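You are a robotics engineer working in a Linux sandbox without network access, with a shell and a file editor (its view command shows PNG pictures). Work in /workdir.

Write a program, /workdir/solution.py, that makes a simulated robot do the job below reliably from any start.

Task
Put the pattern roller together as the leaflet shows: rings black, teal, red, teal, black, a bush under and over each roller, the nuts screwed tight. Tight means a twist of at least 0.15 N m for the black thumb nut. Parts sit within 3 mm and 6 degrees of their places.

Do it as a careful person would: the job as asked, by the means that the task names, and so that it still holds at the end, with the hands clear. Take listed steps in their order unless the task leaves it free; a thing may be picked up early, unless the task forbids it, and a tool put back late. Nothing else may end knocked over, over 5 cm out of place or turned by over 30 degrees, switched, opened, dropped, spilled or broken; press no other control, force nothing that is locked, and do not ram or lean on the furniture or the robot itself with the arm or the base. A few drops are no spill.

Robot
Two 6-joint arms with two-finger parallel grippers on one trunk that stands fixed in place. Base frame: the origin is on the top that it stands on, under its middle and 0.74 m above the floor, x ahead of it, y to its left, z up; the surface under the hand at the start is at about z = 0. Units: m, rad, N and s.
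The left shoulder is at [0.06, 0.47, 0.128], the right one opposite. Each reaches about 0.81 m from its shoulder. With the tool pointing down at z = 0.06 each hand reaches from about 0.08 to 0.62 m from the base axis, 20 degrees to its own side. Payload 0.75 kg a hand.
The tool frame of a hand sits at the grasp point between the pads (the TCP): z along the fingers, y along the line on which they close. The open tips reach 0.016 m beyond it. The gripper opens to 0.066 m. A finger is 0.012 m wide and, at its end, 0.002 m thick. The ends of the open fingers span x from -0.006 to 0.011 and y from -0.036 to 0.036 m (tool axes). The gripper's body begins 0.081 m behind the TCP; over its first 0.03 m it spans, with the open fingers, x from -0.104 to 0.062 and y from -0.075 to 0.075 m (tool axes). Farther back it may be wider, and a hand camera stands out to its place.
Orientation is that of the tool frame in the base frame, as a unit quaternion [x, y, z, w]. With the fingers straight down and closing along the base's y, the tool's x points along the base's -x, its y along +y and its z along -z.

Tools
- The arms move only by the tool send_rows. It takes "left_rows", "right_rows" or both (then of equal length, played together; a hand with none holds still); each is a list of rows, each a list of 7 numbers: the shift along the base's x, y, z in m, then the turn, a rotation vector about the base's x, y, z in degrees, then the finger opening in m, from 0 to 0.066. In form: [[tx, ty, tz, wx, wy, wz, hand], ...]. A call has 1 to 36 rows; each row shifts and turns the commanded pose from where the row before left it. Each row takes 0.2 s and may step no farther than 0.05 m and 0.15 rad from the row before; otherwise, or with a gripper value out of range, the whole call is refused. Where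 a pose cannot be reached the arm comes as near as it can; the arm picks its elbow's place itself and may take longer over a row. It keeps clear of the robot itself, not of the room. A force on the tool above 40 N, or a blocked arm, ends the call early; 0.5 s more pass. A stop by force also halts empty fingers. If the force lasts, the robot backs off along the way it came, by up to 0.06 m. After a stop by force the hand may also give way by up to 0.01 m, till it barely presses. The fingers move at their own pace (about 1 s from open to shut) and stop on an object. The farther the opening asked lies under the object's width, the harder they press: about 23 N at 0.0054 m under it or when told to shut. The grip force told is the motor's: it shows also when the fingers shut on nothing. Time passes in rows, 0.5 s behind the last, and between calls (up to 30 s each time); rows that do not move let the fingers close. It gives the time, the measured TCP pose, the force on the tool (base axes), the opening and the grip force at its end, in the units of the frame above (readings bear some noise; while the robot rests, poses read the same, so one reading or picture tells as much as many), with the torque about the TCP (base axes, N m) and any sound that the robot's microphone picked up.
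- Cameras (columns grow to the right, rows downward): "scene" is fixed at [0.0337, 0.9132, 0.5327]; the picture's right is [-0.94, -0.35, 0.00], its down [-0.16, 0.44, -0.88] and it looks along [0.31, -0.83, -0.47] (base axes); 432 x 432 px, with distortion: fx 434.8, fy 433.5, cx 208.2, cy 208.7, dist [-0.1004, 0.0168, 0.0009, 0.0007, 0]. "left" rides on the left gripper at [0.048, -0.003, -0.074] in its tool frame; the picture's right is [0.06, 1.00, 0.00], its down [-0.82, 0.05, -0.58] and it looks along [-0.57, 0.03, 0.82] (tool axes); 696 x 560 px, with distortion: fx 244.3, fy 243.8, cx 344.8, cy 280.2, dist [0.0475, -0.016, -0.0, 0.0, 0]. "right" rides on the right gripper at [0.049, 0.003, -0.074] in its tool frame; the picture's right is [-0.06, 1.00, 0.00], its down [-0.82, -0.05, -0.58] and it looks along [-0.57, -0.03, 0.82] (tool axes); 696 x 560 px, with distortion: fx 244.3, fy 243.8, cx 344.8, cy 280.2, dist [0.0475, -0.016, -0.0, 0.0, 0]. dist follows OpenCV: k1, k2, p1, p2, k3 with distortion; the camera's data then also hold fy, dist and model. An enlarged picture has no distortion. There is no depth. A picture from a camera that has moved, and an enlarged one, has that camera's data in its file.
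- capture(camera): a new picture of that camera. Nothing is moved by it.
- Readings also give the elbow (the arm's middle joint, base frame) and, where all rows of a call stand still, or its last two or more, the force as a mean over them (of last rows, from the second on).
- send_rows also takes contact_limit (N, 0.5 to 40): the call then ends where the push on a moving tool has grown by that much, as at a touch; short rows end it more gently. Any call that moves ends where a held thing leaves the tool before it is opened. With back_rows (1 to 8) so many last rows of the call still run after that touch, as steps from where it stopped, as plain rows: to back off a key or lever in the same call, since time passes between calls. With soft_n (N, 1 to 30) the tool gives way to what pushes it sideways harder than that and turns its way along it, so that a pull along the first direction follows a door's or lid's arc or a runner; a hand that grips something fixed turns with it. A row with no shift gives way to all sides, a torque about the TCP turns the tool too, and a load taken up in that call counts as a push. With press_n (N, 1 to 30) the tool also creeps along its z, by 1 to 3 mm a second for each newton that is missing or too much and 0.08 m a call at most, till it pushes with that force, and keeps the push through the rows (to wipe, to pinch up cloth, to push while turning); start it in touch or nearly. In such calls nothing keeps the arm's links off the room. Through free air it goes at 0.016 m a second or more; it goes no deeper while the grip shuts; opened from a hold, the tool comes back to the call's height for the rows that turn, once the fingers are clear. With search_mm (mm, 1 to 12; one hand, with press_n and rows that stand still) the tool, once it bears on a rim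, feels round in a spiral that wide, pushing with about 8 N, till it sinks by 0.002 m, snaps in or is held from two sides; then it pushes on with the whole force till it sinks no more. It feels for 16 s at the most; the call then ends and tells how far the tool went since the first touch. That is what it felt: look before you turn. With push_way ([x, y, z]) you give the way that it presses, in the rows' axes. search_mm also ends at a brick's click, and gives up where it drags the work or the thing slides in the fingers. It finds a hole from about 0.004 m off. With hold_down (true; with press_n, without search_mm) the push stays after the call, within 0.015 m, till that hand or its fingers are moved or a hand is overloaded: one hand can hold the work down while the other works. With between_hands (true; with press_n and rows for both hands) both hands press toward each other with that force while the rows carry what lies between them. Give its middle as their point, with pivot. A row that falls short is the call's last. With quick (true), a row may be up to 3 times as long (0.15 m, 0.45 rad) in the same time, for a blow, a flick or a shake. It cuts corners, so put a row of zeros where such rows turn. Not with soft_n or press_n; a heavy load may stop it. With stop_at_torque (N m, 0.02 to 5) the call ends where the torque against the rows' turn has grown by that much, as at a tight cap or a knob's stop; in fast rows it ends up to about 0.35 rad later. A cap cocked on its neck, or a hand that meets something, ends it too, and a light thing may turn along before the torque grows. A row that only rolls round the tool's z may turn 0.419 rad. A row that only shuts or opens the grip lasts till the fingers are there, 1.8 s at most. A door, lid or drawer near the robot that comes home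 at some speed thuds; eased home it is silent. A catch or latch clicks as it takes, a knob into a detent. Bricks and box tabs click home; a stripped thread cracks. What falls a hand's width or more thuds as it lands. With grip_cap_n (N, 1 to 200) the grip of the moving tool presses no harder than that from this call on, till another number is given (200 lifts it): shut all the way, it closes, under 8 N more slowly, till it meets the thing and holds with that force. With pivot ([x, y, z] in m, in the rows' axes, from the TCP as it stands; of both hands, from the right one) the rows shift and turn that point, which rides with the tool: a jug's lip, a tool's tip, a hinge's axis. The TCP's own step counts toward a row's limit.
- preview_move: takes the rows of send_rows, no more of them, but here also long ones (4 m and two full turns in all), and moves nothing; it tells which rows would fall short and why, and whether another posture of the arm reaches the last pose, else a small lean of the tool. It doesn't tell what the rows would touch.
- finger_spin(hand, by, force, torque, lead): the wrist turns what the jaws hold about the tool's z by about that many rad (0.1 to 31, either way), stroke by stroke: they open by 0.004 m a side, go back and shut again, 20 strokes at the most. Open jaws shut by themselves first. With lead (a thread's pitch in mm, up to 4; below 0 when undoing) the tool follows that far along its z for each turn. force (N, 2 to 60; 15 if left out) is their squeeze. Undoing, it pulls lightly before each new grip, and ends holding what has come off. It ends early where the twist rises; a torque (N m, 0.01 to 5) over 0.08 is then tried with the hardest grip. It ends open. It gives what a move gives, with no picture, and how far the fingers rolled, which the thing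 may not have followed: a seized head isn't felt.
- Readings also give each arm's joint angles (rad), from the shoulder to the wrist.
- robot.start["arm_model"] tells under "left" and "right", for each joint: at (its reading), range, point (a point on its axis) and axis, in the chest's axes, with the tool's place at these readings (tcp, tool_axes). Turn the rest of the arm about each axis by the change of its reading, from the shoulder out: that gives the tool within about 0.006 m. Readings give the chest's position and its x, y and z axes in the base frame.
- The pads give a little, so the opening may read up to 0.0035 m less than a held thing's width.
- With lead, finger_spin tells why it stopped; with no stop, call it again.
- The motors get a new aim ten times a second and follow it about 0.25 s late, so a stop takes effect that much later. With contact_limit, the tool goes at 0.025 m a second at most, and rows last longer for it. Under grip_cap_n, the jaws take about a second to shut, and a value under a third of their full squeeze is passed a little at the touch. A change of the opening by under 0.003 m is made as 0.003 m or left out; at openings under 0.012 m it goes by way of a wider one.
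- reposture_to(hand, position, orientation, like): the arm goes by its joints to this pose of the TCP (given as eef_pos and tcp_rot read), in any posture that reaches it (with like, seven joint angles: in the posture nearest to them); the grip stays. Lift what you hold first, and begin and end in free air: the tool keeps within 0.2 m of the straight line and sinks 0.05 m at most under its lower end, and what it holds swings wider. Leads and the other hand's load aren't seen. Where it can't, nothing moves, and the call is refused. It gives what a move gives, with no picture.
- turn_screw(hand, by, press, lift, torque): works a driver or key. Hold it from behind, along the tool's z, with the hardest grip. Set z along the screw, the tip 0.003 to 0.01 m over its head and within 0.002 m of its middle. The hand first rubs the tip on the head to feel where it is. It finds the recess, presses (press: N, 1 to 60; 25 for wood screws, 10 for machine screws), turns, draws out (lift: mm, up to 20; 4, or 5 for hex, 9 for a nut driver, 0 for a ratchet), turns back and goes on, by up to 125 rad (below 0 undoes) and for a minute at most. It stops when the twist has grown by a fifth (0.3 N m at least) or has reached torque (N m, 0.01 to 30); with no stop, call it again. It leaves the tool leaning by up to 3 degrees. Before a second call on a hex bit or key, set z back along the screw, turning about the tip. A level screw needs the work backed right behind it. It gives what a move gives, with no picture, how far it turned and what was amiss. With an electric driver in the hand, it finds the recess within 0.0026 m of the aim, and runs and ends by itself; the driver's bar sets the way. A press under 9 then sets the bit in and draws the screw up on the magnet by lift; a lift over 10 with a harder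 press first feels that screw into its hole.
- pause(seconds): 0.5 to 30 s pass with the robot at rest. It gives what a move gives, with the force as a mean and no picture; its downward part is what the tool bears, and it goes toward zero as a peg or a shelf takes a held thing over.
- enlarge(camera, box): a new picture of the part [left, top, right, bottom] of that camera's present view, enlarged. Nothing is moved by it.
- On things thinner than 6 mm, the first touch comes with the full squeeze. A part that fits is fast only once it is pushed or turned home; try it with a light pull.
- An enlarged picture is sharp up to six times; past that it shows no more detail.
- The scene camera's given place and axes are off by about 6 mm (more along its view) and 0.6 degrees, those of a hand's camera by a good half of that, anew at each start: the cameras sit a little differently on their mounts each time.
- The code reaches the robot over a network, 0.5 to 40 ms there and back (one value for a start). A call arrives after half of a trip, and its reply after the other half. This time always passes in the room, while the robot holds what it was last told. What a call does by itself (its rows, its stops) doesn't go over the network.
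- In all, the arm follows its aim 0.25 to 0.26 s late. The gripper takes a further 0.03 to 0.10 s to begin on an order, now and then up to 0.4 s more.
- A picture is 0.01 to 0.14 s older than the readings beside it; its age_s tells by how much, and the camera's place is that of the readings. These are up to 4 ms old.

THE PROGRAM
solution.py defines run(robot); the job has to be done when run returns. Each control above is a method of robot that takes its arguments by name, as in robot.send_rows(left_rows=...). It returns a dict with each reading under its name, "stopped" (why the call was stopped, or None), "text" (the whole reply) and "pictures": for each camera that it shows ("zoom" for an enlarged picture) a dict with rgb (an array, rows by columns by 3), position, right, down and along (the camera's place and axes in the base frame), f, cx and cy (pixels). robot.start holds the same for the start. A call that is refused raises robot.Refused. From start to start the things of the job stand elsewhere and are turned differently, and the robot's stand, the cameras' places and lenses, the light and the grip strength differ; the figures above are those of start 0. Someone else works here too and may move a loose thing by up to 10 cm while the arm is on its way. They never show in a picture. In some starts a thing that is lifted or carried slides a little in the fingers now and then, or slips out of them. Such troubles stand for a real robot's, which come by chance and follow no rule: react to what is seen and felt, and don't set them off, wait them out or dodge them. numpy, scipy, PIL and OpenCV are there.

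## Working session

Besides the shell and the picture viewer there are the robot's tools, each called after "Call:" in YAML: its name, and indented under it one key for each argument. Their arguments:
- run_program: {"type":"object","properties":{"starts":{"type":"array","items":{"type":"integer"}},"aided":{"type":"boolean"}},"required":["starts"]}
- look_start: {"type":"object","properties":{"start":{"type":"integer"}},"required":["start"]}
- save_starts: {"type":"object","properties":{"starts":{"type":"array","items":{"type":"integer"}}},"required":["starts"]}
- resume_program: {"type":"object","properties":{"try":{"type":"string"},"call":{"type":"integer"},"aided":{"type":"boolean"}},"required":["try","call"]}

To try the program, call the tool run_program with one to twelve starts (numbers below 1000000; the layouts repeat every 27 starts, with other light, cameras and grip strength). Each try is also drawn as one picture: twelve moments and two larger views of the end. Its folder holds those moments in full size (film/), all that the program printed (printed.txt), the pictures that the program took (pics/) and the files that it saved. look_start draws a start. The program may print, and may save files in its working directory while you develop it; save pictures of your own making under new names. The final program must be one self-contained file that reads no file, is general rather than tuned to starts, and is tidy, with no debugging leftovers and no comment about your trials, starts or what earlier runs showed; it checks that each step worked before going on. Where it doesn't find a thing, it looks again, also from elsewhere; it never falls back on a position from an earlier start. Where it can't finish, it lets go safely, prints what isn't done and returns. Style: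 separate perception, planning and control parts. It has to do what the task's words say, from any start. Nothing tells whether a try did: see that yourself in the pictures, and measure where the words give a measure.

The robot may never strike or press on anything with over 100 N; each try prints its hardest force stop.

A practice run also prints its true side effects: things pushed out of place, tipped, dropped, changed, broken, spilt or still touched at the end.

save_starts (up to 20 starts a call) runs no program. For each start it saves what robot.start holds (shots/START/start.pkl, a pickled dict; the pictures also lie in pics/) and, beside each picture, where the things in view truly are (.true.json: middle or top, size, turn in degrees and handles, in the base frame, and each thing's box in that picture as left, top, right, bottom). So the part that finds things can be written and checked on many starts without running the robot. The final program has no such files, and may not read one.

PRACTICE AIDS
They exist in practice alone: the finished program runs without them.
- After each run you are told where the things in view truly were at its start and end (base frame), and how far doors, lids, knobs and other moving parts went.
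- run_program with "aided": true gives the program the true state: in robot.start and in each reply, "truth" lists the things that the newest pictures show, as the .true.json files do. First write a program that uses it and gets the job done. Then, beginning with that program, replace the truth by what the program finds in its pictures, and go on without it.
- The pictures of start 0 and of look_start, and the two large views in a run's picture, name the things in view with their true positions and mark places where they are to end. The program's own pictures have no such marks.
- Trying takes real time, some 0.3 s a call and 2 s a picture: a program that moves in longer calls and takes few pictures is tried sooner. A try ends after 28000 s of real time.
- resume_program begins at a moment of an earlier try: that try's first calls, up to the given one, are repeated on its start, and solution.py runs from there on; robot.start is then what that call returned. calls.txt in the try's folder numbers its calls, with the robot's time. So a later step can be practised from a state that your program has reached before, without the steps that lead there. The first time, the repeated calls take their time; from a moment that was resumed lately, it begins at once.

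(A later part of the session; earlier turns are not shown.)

```bash
cd /workdir; sed -n 341,690p src/60_job.py
```

```text
            spots = [spot for spot in spots if not last or self.can_finish_from(part, spot, seat)]
            for k, spot in enumerate(spots[:3]):
                pick = self.plan(hand, part, board_seat(part.shape, spot, tilts))
                if pick:
                    note("restage", hand.side, tilts[0], last, spot / MM, round(pick.cost, 2), pick.hold.held[:3, 2])
                    self.take(hand, part, pick)
                    ways = [LYING] if tilts is LYING else ways_to_stand(part.shape)
                    self.put_down(hand, [board_seat(part.shape, spot, way) for spot in spots[k:] for way in ways])
                    part.failures = -1
                    return
        self.push_out(part)

    def can_be_gripped(self, part, solids):
        solids = solids + part.solids
        return any(plan_pick(hand.model, solids, part, hold, hand.q, 3 * MM) for hold in holds(part.shape) for hand in self.hands)

    def push_out(self, part):
        """Pushes a part toward the nearest place where there is room to grip it."""
        solids = self.scene.solids(part)
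        for way in ways_out(part, solids):
            T = pose_after(part, way)
            if clearance(T, load_clusters(part.shape, pose()), solids)[0] > 0 and self.can_be_gripped(Part(part.shape, T), solids):
                for hand in self.nearest_hands(part.place):
                    push = plan_push(hand.model, solids + self.other_arm(hand), part, way, hand.q)
                    if push:
                        note("push", hand.side, way / MM, round(push.cost, 2), push.start[:3, 2])
                        return self.push(hand, part, push)
        raise Trouble(f"the {part.shape.name} can't be gripped where it lies")

    def clear_round_cage(self):
        """Moves away the parts that the rollers would shut in."""
        seats = [(shape, stud_seat(shape, stud, bottom)) for shape, stud, bottom in STEPS]
        rollers = [solid for shape, seat in seats if shape in (*RINGS, FOAM) for solid in Part(shape, seat.poses[0][0]).solids]
        for part in [part for part in self.scene.loose if JIG.distance(part.place) < 0.08 and part.shape not in (PLATE, HANDLE)]:
            if not self.can_be_gripped(part, self.scene.solids(part) + rollers):
                with contextlib.suppress(Trouble):
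                    self.examine(self.nearest_hands(part.place)[0], part)
                    self.restage(part, dict(seats)[part.shape])

    def can_finish_from(self, part, spot, seat):
        was, part.T = part.T, resting(part.shape, spot, np.eye(3))
        plan = self.best_plan(part, seat)
        part.T = was
        return plan is not None

    def line_up(self, hand, seat):
        """Brings the held part over its stud by sight. Returns the tool's pose at the seat, and the put."""
        part, put = hand.load, self.plan_put(hand, seat)
        if put is None:
            raise Trouble(f"the {part.shape.name} is held so that it can't go on")
        over = shifted(put.pose @ inverse(part.T), seat.hover * EZ)
        stud = np.array([(0, seat.stud, z) for z in (SHOULDER + 4 * MM, TIP)])
        self.travel(hand, inspection_posture(self.space(hand), over, stud, part.solids, hand.present_lens()))
        self.look_round(hand)
        tip = np.array([(0, seat.stud, z) for z in (SHOULDER - 0.01, TIP)])
        view = self.look(hand, np.vstack([tip, apply(hand.tool, part.points)]), finest=0.8 * part.shape.finest)
        self.measure_load(hand, view)
        view.screens = [Placed(solid, hand.model.tool(view.q)) for solid in part.solids]
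        cage = fit_cage(view, self.scene.screens(view, bench=False))
        note("cage", round(cage.score, 2), cage.count, (apply(cage.T, tip[1]) - tip[1]) / MM, turn_vector(cage.T[:3, :3]) / DEG)
        trust = (worth(cage) > 0.3) * (0.3 if seat.screwed else 1.0)  # the side plate hides most of the cage
        T = nudged(pose(), trust * gap(pose(), cage.T)) @ put.pose @ inverse(part.T)
        over = shifted(T, seat.hover * EZ)
        try:
            self.travel(hand, self.space(hand).raised(hand.posture(over), 14 * MM))
            note("above", gap(over, hand.tool)[:3] / MM)
            hand.settle(over, 0.5 * MM, point=apply(part.T, -part.shape.height / 2 * EZ))
        except Trouble:
            if not hand.has_load and norm(gap(over, hand.tool)[:2]) < 15 * MM:
                self.note_on_stud(hand, put)
            raise
        return T, put

    def note_on_stud(self, hand, put):
        """Notes the hand's part as on its stud, where one that slipped out of the fingers close by is looked for first as well."""
        part, hand.load = hand.load, None
        part.T = put.pose
        self.scene.mounted.append(part)

    def feel_down(self, hand, T, rise):
        """Lowers the tool to so far above T; where the part catches, rubs it in. Returns T, moved to where it went in."""
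        for attempt in range(7):
            if attempt:
                hand.rub(shifted(T, (rise + short - 4.5 * MM) * EZ), (2.2 + 0.3 * attempt) * MM, np.array([0, 90]) * DEG + 0.6 * attempt)
            hand.slide(shifted(T, rise * EZ), 4 * MM)
            off = hand.tool[:3, 3] - T[:3, 3]
            short = off[2] - rise
            note("down", (off - rise * EZ) / MM, hand.reading("wrist_force"))
            if norm(off[:2]) > 7 * MM:
                break
            if short < 4.5 * MM:
                return shifted(T, off * (0.7, 0.7, 0)) if attempt else T
        raise Trouble(f"the {hand.load.shape.name} didn't go on")

    def slide_home(self, hand, T, release):
        """Lowers a threaded part in stages to so far above T. Where it binds, lines up anew by how it lies in the fingers."""
        for _ in range(10):
            rise = max(release, hand.tool[2, 3] - T[2, 3] - 25 * MM)
            hand.slide(shifted(T, rise * EZ), 10 * MM)
            short = hand.tool[2, 3] - T[2, 3] - rise
            note("seat", gap(shifted(T, rise * EZ), hand.tool)[:3] / MM, hand.reading("wrist_force"), rise / MM)
            if short > 9 * MM:
                hand.slide(shifted(T, (rise + short + 3 * MM) * EZ))
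                goal = T @ hand.load.T
                self.measure_load(hand)
                T = goal @ inverse(hand.load.T)
            elif rise == release:
                if short > 3 * MM:
                    hand.slide(shifted(T, (rise - short) * EZ))
                break
        return T

    def thread_on(self, hand, seat):
        T, put = self.line_up(hand, seat)
        past_tip = seat.hover - 16 * MM
        try:
            for rise in [past_tip] * int(past_tip > seat.entered + 4 * MM) + [seat.entered]:
                T = self.feel_down(hand, T, rise)
        except Trouble:
            if hand.has_load:
                hand.slide(shifted(T, (seat.hover + 6 * MM) * EZ))
                raise
        hand.load.felt_on = hand.has_load
        if hand.has_load and put.release < seat.entered:
            with contextlib.suppress(Trouble):
                T = self.slide_home(hand, T, put.release)
        self.let_go(hand, T, seat.hover, self.scene.mounted).T = put.pose

    def check_seated(self, hand, part):
        """Makes sure that a part sits where it belongs, if need be from other sides and with the other hand's camera."""
        eyes, best = [], 0.0
        for looker in (hand, hand, hand, self.other(hand), self.other(hand)):
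            with contextlib.suppress(Trouble):
                if eyes:
                    screens = self.scene.screens(without=part)
                    self.travel(looker, viewpoint(self.space(looker, WIDE_OPEN), looker.q, part.points, screens, 0.08, eyes), WIDE_OPEN)
                    self.look_round(looker)
                view = self.look(looker, part.points, finest=part.shape.finest)
                eyes.append(view.eye)
                fit = fit_part([view], part.shape, part.T, 2.5 * MM, self.scene.screens(view, part), tip=0.03)
                note("seated", round(fit.score, 2), fit.count, gap(part.T, fit.T)[:3] / MM, gap(part.T, fit.T)[3:] / DEG)
                if worth(fit) > 0.45 and norm(fit.T[:3, 3] - part.place - 1.5 * MM * EZ) < 4 * MM:
                    return
                best = max(best, worth(fit))
        if not part.felt_on or best < 0.33:
            self.give_up_on(part)
            raise Trouble(f"the {part.shape.name} isn't on the cage")
        if best > 0.55:
            raise Trouble(f"the {part.shape.name} isn't on its seat")
        print(f"The {part.shape.name} was felt to go on, and shows there only faintly.")

    def give_up_on(self, part):
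        self.scene.mounted.remove(part)
        self.tightened.pop(part, None)
        self.note_lost(part.shape, part.place)

    def has_caught(self, hand, stud):
        """Whether the held nut is right over its stud, by the arm's joints and by a picture."""
        view = self.look(hand, (0, stud, PLATE_TOP) + revolved([(0.03, 0)], 8), finest=0.8 * NUT.finest)
        self.measure_load(hand, view)
        foot = apply(hand.model.tool(view.q) @ hand.load.T, -NUT.height / 2 * EZ)
        felt, seen = norm(foot[:2] - (0, stud)), nut_offset(view, foot, stud, [part.place for part in self.tightened])
        note("offsets", felt / MM, seen and seen / MM, (foot - (0, stud, TIP)) / MM)
        return (felt + 0.5 * MM if seen is None else (felt + seen) / 2) < (2.1 + 0.1 * len(self.failed)) * MM

    def start_nut(self, hand, seat):
        """Presses the held nut on its stud, gives it the first turn, and lets go if it has caught. Returns the middle of its seat."""
        T, put = self.line_up(hand, seat)
        foot = apply(T @ hand.load.T, -NUT.height / 2 * EZ)
        try:
            hand.slide(shifted(T, 2 * MM * EZ), 3 * MM)
            note("on stud", (apply(hand.tool @ hand.load.T, -NUT.height / 2 * EZ) - foot) / MM, hand.q[5])
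            hand.roll(WRIST_END, 0.25)
            note("started", (apply(hand.tool, FINGERTIPS) - foot) / MM)
            if not self.has_caught(hand, seat.stud):
                raise Trouble("the thumb nut has missed its stud")
        except Trouble:
            if hand.has_load:
                self.take_nut_off(hand)
            if not hand.has_load:
                self.note_on_stud(hand, put)
                self.leave_nut(hand)
            raise
        self.note_on_stud(hand, put)
        self.leave_nut(hand)
        return foot

    def take_nut_off(self, hand):
        """Undoes the first turn and lifts the nut."""
        with contextlib.suppress(Trouble):
            hand.roll(-WRIST_END - 0.1, 0.25)
        with contextlib.suppress(Trouble):
            hand.slide(shifted(hand.model.tool(hand.wish), 20 * MM * EZ), 4 * MM)

    def leave_nut(self, hand):
        hand.grip(NUT_OPENING)
        hand.slide(shifted(hand.model.tool(hand.wish), ABOVE_NUT))

    def return_to_nut(self, hand, part):
        """Brings the open fingers over a nut that is on its stud. Returns the middle of its seat."""
        foot = part.place - NUT.height / 2 * EZ
        poses = [pose(foot + FINGERTIPS + ABOVE_NUT + 10 * MM * EZ, R @ DOWN) for R in BEARINGS]
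        postures = [q for q in map(hand.model.solve, poses) if q is not None]
        if not postures:
            raise Trouble(f"the {hand.side} hand can't reach the nut")
        self.travel(hand, min(postures, key=lambda q: abs(q[5] + WRIST_END)), NUT_OPENING)
        self.look_round(hand)
        if part in self.tightened:
            return self.tightened[part][1]
        view = self.look(hand, part.points, finest=NUT.finest)
        fit = fit_part([view], NUT, shifted(part.T, 4 * MM * EZ), 3 * MM, self.scene.screens(view, part), tip=0.05)
        note("nut again", round(fit.score, 2), fit.count, gap(part.T, fit.T)[:3] / MM)
        if worth(fit) > 0.35:
            return foot + (fit.T[:3, 3] - part.place) * (0.5, 0.5, 0)
        self.give_up_on(part)
        raise Trouble("the thumb nut isn't on its stud")

    def grip_nut(self, hand, tips, inset):
        """From above a nut, grips it with the fingertips at this point, and so far toward the pads' middle from the wrist's axis."""
        R = hand.model.tool(hand.wish)[:3, :3]
        T = pose(tips + FINGERTIPS - inset * R[:, 0], swing(R[:, 2], -EZ) @ R)
        hand.settle(shifted(T, ABOVE_NUT), 1.2 * MM)
        hand.slide(T)
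        short = hand.tool[2, 3] - T[2, 3]
        if abs(short) > 1.5 * MM:
            hand.slide(shifted(T, -0.8 * np.clip(short, -5 * MM, 5 * MM) * EZ))
        note("at nut", 0, short / MM, (apply(hand.tool, FINGERTIPS) - tips) / MM)
        return abs(hand.grip(0) - NUT.width) < 6 * MM

    def turn_nut(self, hand, twists, free_step):
        """One stroke, in steps that are short where the nut resists. Adds the twists felt, and tells whether they show it tight."""
        while hand.wish[5] < WRIST_END:
            step = free_step if free_step > WRIST_END or max(twists[-2:]) < 0.5 * TIGHT else 0.1
            try:
                twists.append(hand.roll(min(WRIST_END, hand.wish[5] + step)) - np.median(hand.idle_twists))
            except Trouble:
                if max(twists[-10:]) > 1.65 * TIGHT:
                    return True
                raise
            if np.mean(sorted(twists[-10:])[-3:]) > 1.65 * TIGHT or np.median(twists[-20:]) > 1.3 * TIGHT:
                return True
        return False

    def tighten(self, hand, part, foot, quick_strokes):
        """Turns a nut stroke by stroke till it is tight. The twist doesn't count where the fingertips may rub on the plate."""
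        twists, (step, inset) = [0.0] * 20, (0.15, 2.5 * MM) if part in self.tightened else (0.4, 0.6 * MM)
        for stroke in range(12):
            hand.idle_twists.append(hand.roll(-WRIST_END))
            quick_strokes *= twists[-1] < 0.8 * TIGHT
            try:
                if not self.grip_nut(hand, foot + (7 + max(0, quick_strokes - stroke)) * MM * EZ, inset):
                    raise Trouble("the fingers missed the thumb nut")
                if self.turn_nut(hand, twists, 2 * WRIST_END if stroke < quick_strokes else step):
                    if apply(hand.tool, FINGERTIPS)[2] > foot[2] + 4 * MM:
                        part.felt_on, self.tightened[part] = True, (hand, foot)
                        return
                    twists += [0.0] * 20
            finally:
                note("turned", stroke, np.median(hand.idle_twists), (np.array(twists[20:][-14:]) * 100).astype(int), hand.wish[5], hand.width / MM, (apply(hand.tool, FINGERTIPS) - foot) / MM)
                self.leave_nut(hand)
        raise Trouble("the thumb nut doesn't get tight")

    def persist(self, task, action):
        """Repeats an action till it works out."""
        self.failed = []
        while len(self.failed) < 12:
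            try:
                return action()
            except Trouble as trouble:
                print(f"{task}: {trouble}")
                self.failed.append(self.worker)
                self.recover()
        raise Trouble(f"one step kept failing ({task})")

    def mount(self, seat, shape, count):
        """Puts a part on its seat as the one after so many others, going on from where an earlier attempt ended."""
        if len(self.scene.mounted) == count:
            if not self.holder():
                self.fetch(shape, seat)
            self.worker = self.holder()
            if shape is NUT:
                foot = self.start_nut(self.worker, seat)
                self.tighten(self.worker, self.scene.mounted[-1], foot, quick_strokes=3)
            else:
                self.thread_on(self.worker, seat)
        elif shape is NUT:
            self.tighten_again(self.worker, self.scene.mounted[-1])
        self.check_seated(self.worker, self.scene.mounted[-1])

    def tighten_again(self, hand, part):
        self.tighten(hand, part, self.return_to_nut(hand, part), quick_strokes=0)

    def do_step(self, shape, stud, bottom):
        seat, count = stud_seat(shape, stud, bottom), len(self.scene.mounted)
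        self.persist(f"{shape.name}, {STUD_NAMES[stud]}", lambda: self.mount(seat, shape, count))

    def go_over_nuts(self):
        """Tightening a nut may ease those before it, so these are tried once more."""
        for part, (hand, _) in list(self.tightened.items())[:-1]:
            note("== again", part.place / MM)
            self.persist("going over the nuts", lambda: self.tighten_again(hand, part))

    def recover(self):
        """Notes a part that has left the fingers, and sets one down that has failed twice as it is held."""
        hand = self.holder()
        if hand and not hand.has_load:
            self.note_lost(hand.load.shape, hand.tool[:3, 3])
            hand.load = None
        elif hand:
            hand.load.failures += 1
            if hand.load.failures > 1:
                with contextlib.suppress(Trouble):
                    self.set_aside(hand)

    def do(self, steps):
        for step in steps:
            note("==", step[0].name, STUD_NAMES[step[1]])
            self.do_step(*step)
            self.steps_done += 1

    def withdraw(self):
        """Sets down what is still held, and takes both hands clear."""
        for hand in sorted(self.hands, key=lambda hand: hand in self.parked):
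            for action in (self.set_aside,) * bool(hand.load and hand.has_load) + (self.park,):
                try:
                    action(hand)
                except Trouble as trouble:
                    print(f"Withdrawing the {hand.side} hand: {trouble}")


def run(robot):
    job = Job(robot)
    try:
        job.get_bearings()
        job.clear_round_cage()
        job.do(STEPS)
        job.go_over_nuts()
        print("The pattern roller is assembled.")
    except Trouble as trouble:
        missing = ", ".join(f"{shape.name} ({STUD_NAMES[stud]})" for shape, stud, _ in STEPS[job.steps_done:])
        print(f"Stopped because {trouble}. Not done: {missing or 'the last check of the nuts'}.")
    job.withdraw()
```

```bash
cd /workdir; cat src/50_control.py; cat dev/main_stub.py
```

```text
# ======================================================================================
# Control: one arm with its gripper and camera
# ======================================================================================

class Link:
    """The robot, with its newest readings."""

    def __init__(self, robot):
        self.robot, self.readings = robot, dict(robot.start)

    def call(self, name, **arguments):
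        try:
            reply = getattr(self.robot, name)(**arguments)
        except self.robot.Refused as refusal:
            raise Trouble(f"{name} was refused: {refusal}")
        self.readings.update({key: value for key, value in reply.items() if key != "pictures"})
        return reply


class Hand:
    """The joints are soft, so their aims have to lead them by what friction and weight take."""

    FRICTION = np.array([0.005, 0.010, 0.009, 0.003, 0.003, 0.0065])
    SAG_PER_LEVER = np.array([0, 0.035, 0.010, 0.05, 0.02, 0])
    RUN_UP = np.array([0.010, 0.012, 0.016, 0.02, 0.025, 0.03])

    def __init__(self, link, side):
        self.link, self.side = link, side
        start = link.robot.start
        self.chain = Chain(start["arm_model"][side], np.array(start["chest position"]))
        self.misreading, self.evidence = np.zeros(6), 0.05 * np.eye(6)
        self.told_mount = inverse(self.told) @ View(start["pictures"][side]).told
        self.model = Kinematics(self.chain, self.told_mount)
        self.first_view = self.view_of(start["pictures"][side])
        self.lens = copy.copy(self.first_view)
        self.opening, self.load, self.held_width, self.idle_twists = WIDE_OPEN, None, 0.0, []
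        self.forget_aim()

    def reading(self, name):
        return self.link.readings[f"{self.side}_{name}"]

    @property
    def told(self):
        R = Rotation.from_quat(self.reading("tcp_rot")).as_matrix()
        return pose(self.reading("eef_pos") + np.c_[R, np.eye(3)] @ self.misreading, R)

    def reconcile(self, told):
        """The tool's place is read with a steady error that its camera's is free of. Each picture tells more of that error."""
        slopes, miss = np.c_[told[:3, :3], np.eye(3)], np.clip(told[:3, 3] - self.told[:3, 3], -1.5 * MM, 1.5 * MM)
        self.evidence = self.evidence + slopes.T @ slopes
        self.misreading = self.misreading + np.linalg.solve(self.evidence, slopes.T @ miss)

    @property
    def width(self):
        return self.reading("width")

    @property
    def has_load(self):
        return self.load is not None and self.width > 0.6 * self.held_width

    def joints_at(self, told):
        read = np.array(self.reading("joint angles"))[MOVING_JOINTS] * self.chain.signs
        q = self.chain.solve(told, read)
        return q if q is not None and np.abs(q - read).max() < 0.15 else read

    @property
    def q(self):
        return self.joints_at(self.told)

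    @property
    def tool(self):
        return self.model.tool(self.q)

    def aim_for(self, q):
        points, axes = self.chain.axes(q)
        levers = (axes * np.cross(apply(self.chain.forward(q), (0, 0, -0.11)) - points, EZ)).sum(1)
        return nudged(self.chain.forward(q + self.FRICTION * self.heading + self.SAG_PER_LEVER * levers), self.bias)

    def forget_aim(self):
        """After a stop the robot aims at about where it stands."""
        self.wish, self.heading, self.bias = self.q, np.zeros(6), np.zeros(6)
        self.aim, self.aim_known = self.aim_for(self.wish), False

    def fix_aim(self):
        """In free air, tells the robot its aim outright. Where it refuses, the next chance is taken."""
        if not self.aim_known:
            with contextlib.suppress(Trouble):
                self.link.call("reposture_to", hand=self.side, position=self.aim[:3, 3].tolist(), like=list(self.reading("joint angles")),
                               orientation=Rotation.from_matrix(self.aim[:3, :3]).as_quat().tolist())
                self.aim_known = True

    def trim(self, gain):
        """At rest in free air, takes up what the arm still lags behind."""
        self.wish = self.q
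        self.bias = self.bias + gain * gap(self.aim_for(self.wish), self.aim)

    def send(self, postures, opening=None, **options):
        """Plays a row for each posture (None: stand still), more for a long step. Tells whether all were played."""
        self.opening = self.opening if opening is None else float(np.clip(opening, 0, WIDE_OPEN))
        steps = []
        for q in postures:
            step = np.zeros(6)
            if q is not None:
                self.heading, self.wish = np.clip(self.heading + (q - self.wish) / 0.001, -1, 1), q
                step = gap(self.aim, self.aim_for(q))
                self.aim = nudged(self.aim, step)
            count = 1 + int(max(norm(step[:3]) / 0.049, norm(step[3:]) / 0.148))
            steps += [step / count] * count
        return self.play(steps, **options)

    def play(self, steps, **options):
        for first in range(0, len(steps), 36):
            rows = [[*map(float, step[:3]), *map(float, step[3:] / DEG), self.opening] for step in steps[first:first + 36]]
            reply = self.link.call("send_rows", **{f"{self.side}_rows": rows}, **options)
            if reply["stopped"] or any("out of reach" in key for key in reply):
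                self.forget_aim()
                return False
        return True

    def roll(self, to, pace=0.41):
        """Turns the last joint to an angle. Returns the torque that holds against that turn at the end."""
        by = to - self.wish[5]
        count, step = 1 + int(abs(by) / pace), np.r_[0, 0, 0, by * self.aim[:3, 2]]
        self.aim, self.wish = nudged(self.aim, step), np.r_[self.wish[:5], to]
        if not self.play([step / count] * count):
            raise Trouble(f"the {self.side} wrist was held up: {self.link.readings['stopped'] or 'out of reach'}")
        return -math.copysign(1, by) * float(self.told[:3, 2] @ self.reading("torque"))

    def move(self, postures, opening=None, **options):
        if not self.send(postures, opening, **options):
            raise Trouble(f"the {self.side} arm was held up: {self.link.readings['stopped'] or 'out of reach'}")

    def grip(self, opening, **options):
        self.send([None], opening, **options)
        return self.width

    def posture(self, T):
        q = self.model.solve(T, slack=0.035)
        if q is None:
            raise Trouble(f"the {self.side} hand can't reach there")
        return q

    def straight(self, start, end, step):
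        """Postures along a straight way between two tool poses."""
        way = gap(start, end)
        count = 1 + int(max(norm(way[:3]), 0.3 * norm(way[3:])) / step)
        return [self.posture(nudged(start, way * (i + 1) / count)) for i in range(count)]

    def swing_to(self, stops, opening=None):
        """Goes by way of these postures, pausing at each."""
        postures = []
        for a, b in zip([self.q, *stops], stops):
            postures += [*way_through([a, b], 0.04), None]
        self.move(postures, opening)
        self.fix_aim()
        self.trim(0.5)

    def slide(self, T, step=8 * MM, **options):
        """Goes straight on to T."""
        self.move(self.straight(self.model.tool(self.wish), T, step) + [None], **options)

    def rub(self, T, reach, bearings):
        """Strokes to and fro through T, level, along each of these bearings."""
        strokes = [shifted(T, share * reach * about_z(bearing)[:, 0]) for bearing in bearings for share in (1, 1, 0.3, -0.3, -1, -1, 0)]
        self.move([self.posture(there) for there in strokes] + [None])

    def settle(self, T, tolerance, way=-EZ, point=(0, 0, 0)):
        """Brings a point of the tool to rest at T along the way given, so that friction holds every joint back alike each time."""
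        q, bias = self.posture(T), self.bias
        change = self.posture(shifted(T, 4 * MM * way)) - q
        signs = np.where(np.abs(change) > 3e-4, np.sign(change), np.sign(q - self.q + 1e-9))
        for attempt in range(11):
            self.move([q - signs * self.RUN_UP * share for share in (1, 1, 0.5, 0)] + [None])
            miss = apply(self.tool, point) - apply(T, point)
            across = norm(miss - (miss @ way) * way)
            if across < tolerance + 0.018 * MM * attempt ** 2 and abs(miss @ way) < 2 * MM + tolerance:
                break
            if attempt and across > 6.5 * MM:
                self.bias = bias
                raise Trouble(f"the {self.side} hand is held back")
            self.trim(1.0 if attempt == 0 else 0.6)
        self.wish = q
        note("settled", attempt, across / MM, miss @ way / MM)

    def look(self, points=None, finest=0.15 * MM):
        """A picture: the whole one, or one enlarged to show these points with pixels no finer than that."""
        zoom = 1.0
        if points is not None:
            self.lens.T = self.model.camera(self.q)
            uv, pixel = np.clip(self.lens.project(points), 0, self.lens.size), self.lens.pixel_size(points.mean(0))
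            zoom = min(pixel / finest, *(self.lens.size / (np.ptp(uv, axis=0) + 24 * MM / pixel)))
        if zoom < 1.2:
            picture = self.link.call("capture", camera=self.side)["pictures"][self.side]
        else:
            half = self.lens.size / zoom / 2
            middle = np.clip((uv.min(0) + uv.max(0)) / 2, half, self.lens.size - half)
            box = [int(v) for v in (*(middle - half), *(middle + half))]
            picture = self.link.call("enlarge", camera=self.side, box=box)["pictures"]["zoom"]
        return self.view_of(picture)

    def present_lens(self):
        """The lens with what the fingers hide at their present opening."""
        lens = copy.copy(self.lens)
        lens.T, lens.free = self.model.mount, np.ones_like(lens.free)
        Fingers(self.width).mask(lens, pose())
        return lens

    def view_of(self, picture):
        view = View(picture)
        view.hand, view.opening = self, self.width
        told = view.told @ inverse(self.told_mount)
        self.reconcile(told)
        view.q = self.joints_at(told)
        view.T = self.model.camera(view.q)
        Fingers(view.opening).mask(view, self.model.tool(view.q))
        return view
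import sys; sys.path.insert(0,'/workdir/dev')
from lab import *
def main(job):
    job.get_bearings(); mapped(job)
    try: job.clear_round_cage(); job.do(STEPS); job.go_over_nuts()
    finally: job.withdraw()
run=lab(main)
```

```bash
cd /workdir; python dev/build.py solution.py; cp solution.py sol_048.py; cat dev/offline.py; cat dev/ring_off.py; cat dev/sub.py; grep -n "SLATE\|ON_TABLE" src/*.py
```

```text
lines 2618 longest 146
import sys; sys.path.insert(0,'/workdir/dev')
from lab import *
from truth import layout
NM={'white bush':BUSH,'red leaf ring':RED_RING,'black thumb nut':NUT,'foam feed roller':FOAM,'black stripe ring':BLACK_RING,'teal dot ring':TEAL_RING,'roller handle':HANDLE,'blue side plate':PLATE}
def models():
    s=pickle.load(open('/workdir/shots/0/start.pkl','rb')); out={}
    for side in('left','right'):
        C=Chain(s['arm_model'][side],np.array(s['chest position'])); T=pose(s[side+'_eef_pos'],Rotation.from_quat(s[side+'_tcp_rot']).as_matrix())
        m=Kinematics(C,inverse(T)@View(s['pictures'][side]).told); m.restart(pose([-.33,-.04,0])); out[side]=m
    return out
def scene_of(k,rng=np.random.default_rng(0)):
    S=Scene(); off=np.array([.344,.026,0]) if k==8 else np.array([.33,.04,0])
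    for t in layout(k):
        if t['name'] not in NM: continue
        sh=NM[t['name']]; c=np.array(t['centre'])-off; tl=t['tilt']
        if sh is HANDLE:
            R=about_z((t['yaw']+90)*DEG)@(about_y(77*DEG) if tl>60 else turn(tl*DEG*EX)); T=pose(c+R@[0,.061,0],R)
        elif tl<3 or tl>177: T=pose(c)
        else:
            b=np.abs(c[:2]-BOARD.centre[:2])-BOARD.half[:2]; o=np.sign(c[:2]-BOARD.centre[:2])*(b==b.max())
            T=pose(c,leaning(math.atan2(o[1],o[0]) if tl<70 else rng.uniform(0,6.28),tl))
        S.loose.append(Part(sh,T))
    return S
STEPS=[(BUSH,END_ROD,41),(BUSH,MIDDLE_ROD,41),(BLACK_RING,END_ROD,50),(TEAL_RING,END_ROD,63),(RED_RING,END_ROD,80),(TEAL_RING,END_ROD,116),(BLACK_RING,END_ROD,133),(FOAM,MIDDLE_ROD,50),(BUSH,END_ROD,146),(BUSH,MIDDLE_ROD,146),(HANDLE,POST,41),(PLATE,0,156)]
if __name__=='__main__':
  M=models(); park={s:M[s].solve(pose([-.08,.42*(1 if s=='left' else -1.1),.27],tool_axes(0))) for s in M}
  for k in map(int,sys.argv[1:]):
    S=scene_of(k); out=''; t0=time.time()
    for sh,stud,b in STEPS:
        seat=stud_seat(sh,stud,b*MM); best=None
        for part in S.trusted(sh):
            for s,m in M.items():
                o='left' if s=='right' else 'right'; oth=arm_solids(M[o],park[o])
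                p=plan_transfer(m,S,oth,part,seat,park[s])
                if p and (best is None or p.cost<best[0].cost): best=(p,part,s,plan_put(m,S.solids(part)+oth,p.hold,seat))
        if best is None: out+=' '+sh.name.upper()+'!!'; part=S.trusted(sh)[0] if S.trusted(sh) else None
        else:
            p,part,s,put=best; a=inverse(p.hold.held)[:3,2]; out+=' %s%s%.0f/%.1f/%.0f'%(sh.name[0],s[0].upper(),math.copysign(angle(a,-EZ),-p.hold.held[0,2])/DEG,p.cost,put.release*1e3)
        if part: S.loose.remove(part); part.T=seat.poses[0][0]; S.mounted.append(part)
    print(k,out,'%.0fs'%(time.time()-t0),flush=True)
"per-view detection of black rings near the board's edge in the survey pictures"
import sys,re; sys.path.insert(0,'/workdir/dev')
from mv import *
def cases():
    for run in sorted(glob.glob('/workdir/runs/04[0478]_*')):
        txt=open(run+'/out.txt').read(); m=re.search(r'p(\d+) step 0',txt)
        if not m: continue
        seen=[]
        for e in re.finditer(r'examine black ring \[\((0\.[6-9]\d*), (\d+)\).*\] \[(.*?)\]',txt):
            P=np.array(e[3].split(),float)*MM
            if (np.abs(P[:2]-BOARD.centre[:2])-BOARD.half[:2]).max()>-.03 and all(norm(P-Q)>.01 for Q in seen): seen.append(P); yield run,int(m[1]),P,int(e[2])
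def found(v,cs,P):
    uv=v.project(P); near=[c for c in cs if norm(c-uv)*v.pixel_size(P)<.03 and has_hue(v,c,BLACK_RING)]
    fits=[f for c in near for f in fit_any_attitude(v,BLACK_RING,c,[],4,4*MM)[:4]]
    return any(merit_of(f)>.44 and norm(v.project(f.T[:3,3])-uv)*v.pixel_size(P)<.005 for f in fits)
if __name__=='__main__':
    ways={'now':lambda v:candidates(v,BLACK_RING),'slate':lambda v:blobs(v,SLATE,(BLACK_RING.width,BLACK_RING.height))}
    for run,n0,P,tilt in cases():
        V,F=pickle.load(open(run+'/views.pkl','rb')); tot=0; hit={k:0 for k in ways}; num={k:0 for k in ways}
        for n in range(1,min(n0,20)+1):
            v=getview(run,n,V)
            if not v.shows(v.project(P)[None],20)[0] or norm(P-v.eye)>.5: continue
            tot+=1
            for k,w in ways.items(): cs=w(v); hit[k]+=found(v,cs,P); num[k]+=len(cs)
        print(run[-12:],P/MM,tilt,'views',tot,hit,num)
def sub(path, old, new):
    path='/workdir/src/'+path; s=open(path).read()
    assert s.count(old)==1, (path, old, s.count(old))
    open(path,'w').write(s.replace(old,new))
src/20_fit.py:9:LIGHT, DARK, SLATE = (0.3, 0.4, 0.3), (-0.3, -0.4, -0.3), (-2.3, -0.4, 1.7)
src/25_shapes.py:264:ON_TABLE = {NUT: Nut(outline=ANY), HANDLE: Handle(outline=ANY)}
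src/35_parts.py:98:        found += [uv for uv in blobs(view, SLATE, (NUT.width, NUT.height)) if all(norm(uv - other) > 3 for other in found)]
src/35_parts.py:151:    return ON_TABLE.get(shape, shape) if T[2, 3] < BOARD_TOP + 6 * MM else shape
```

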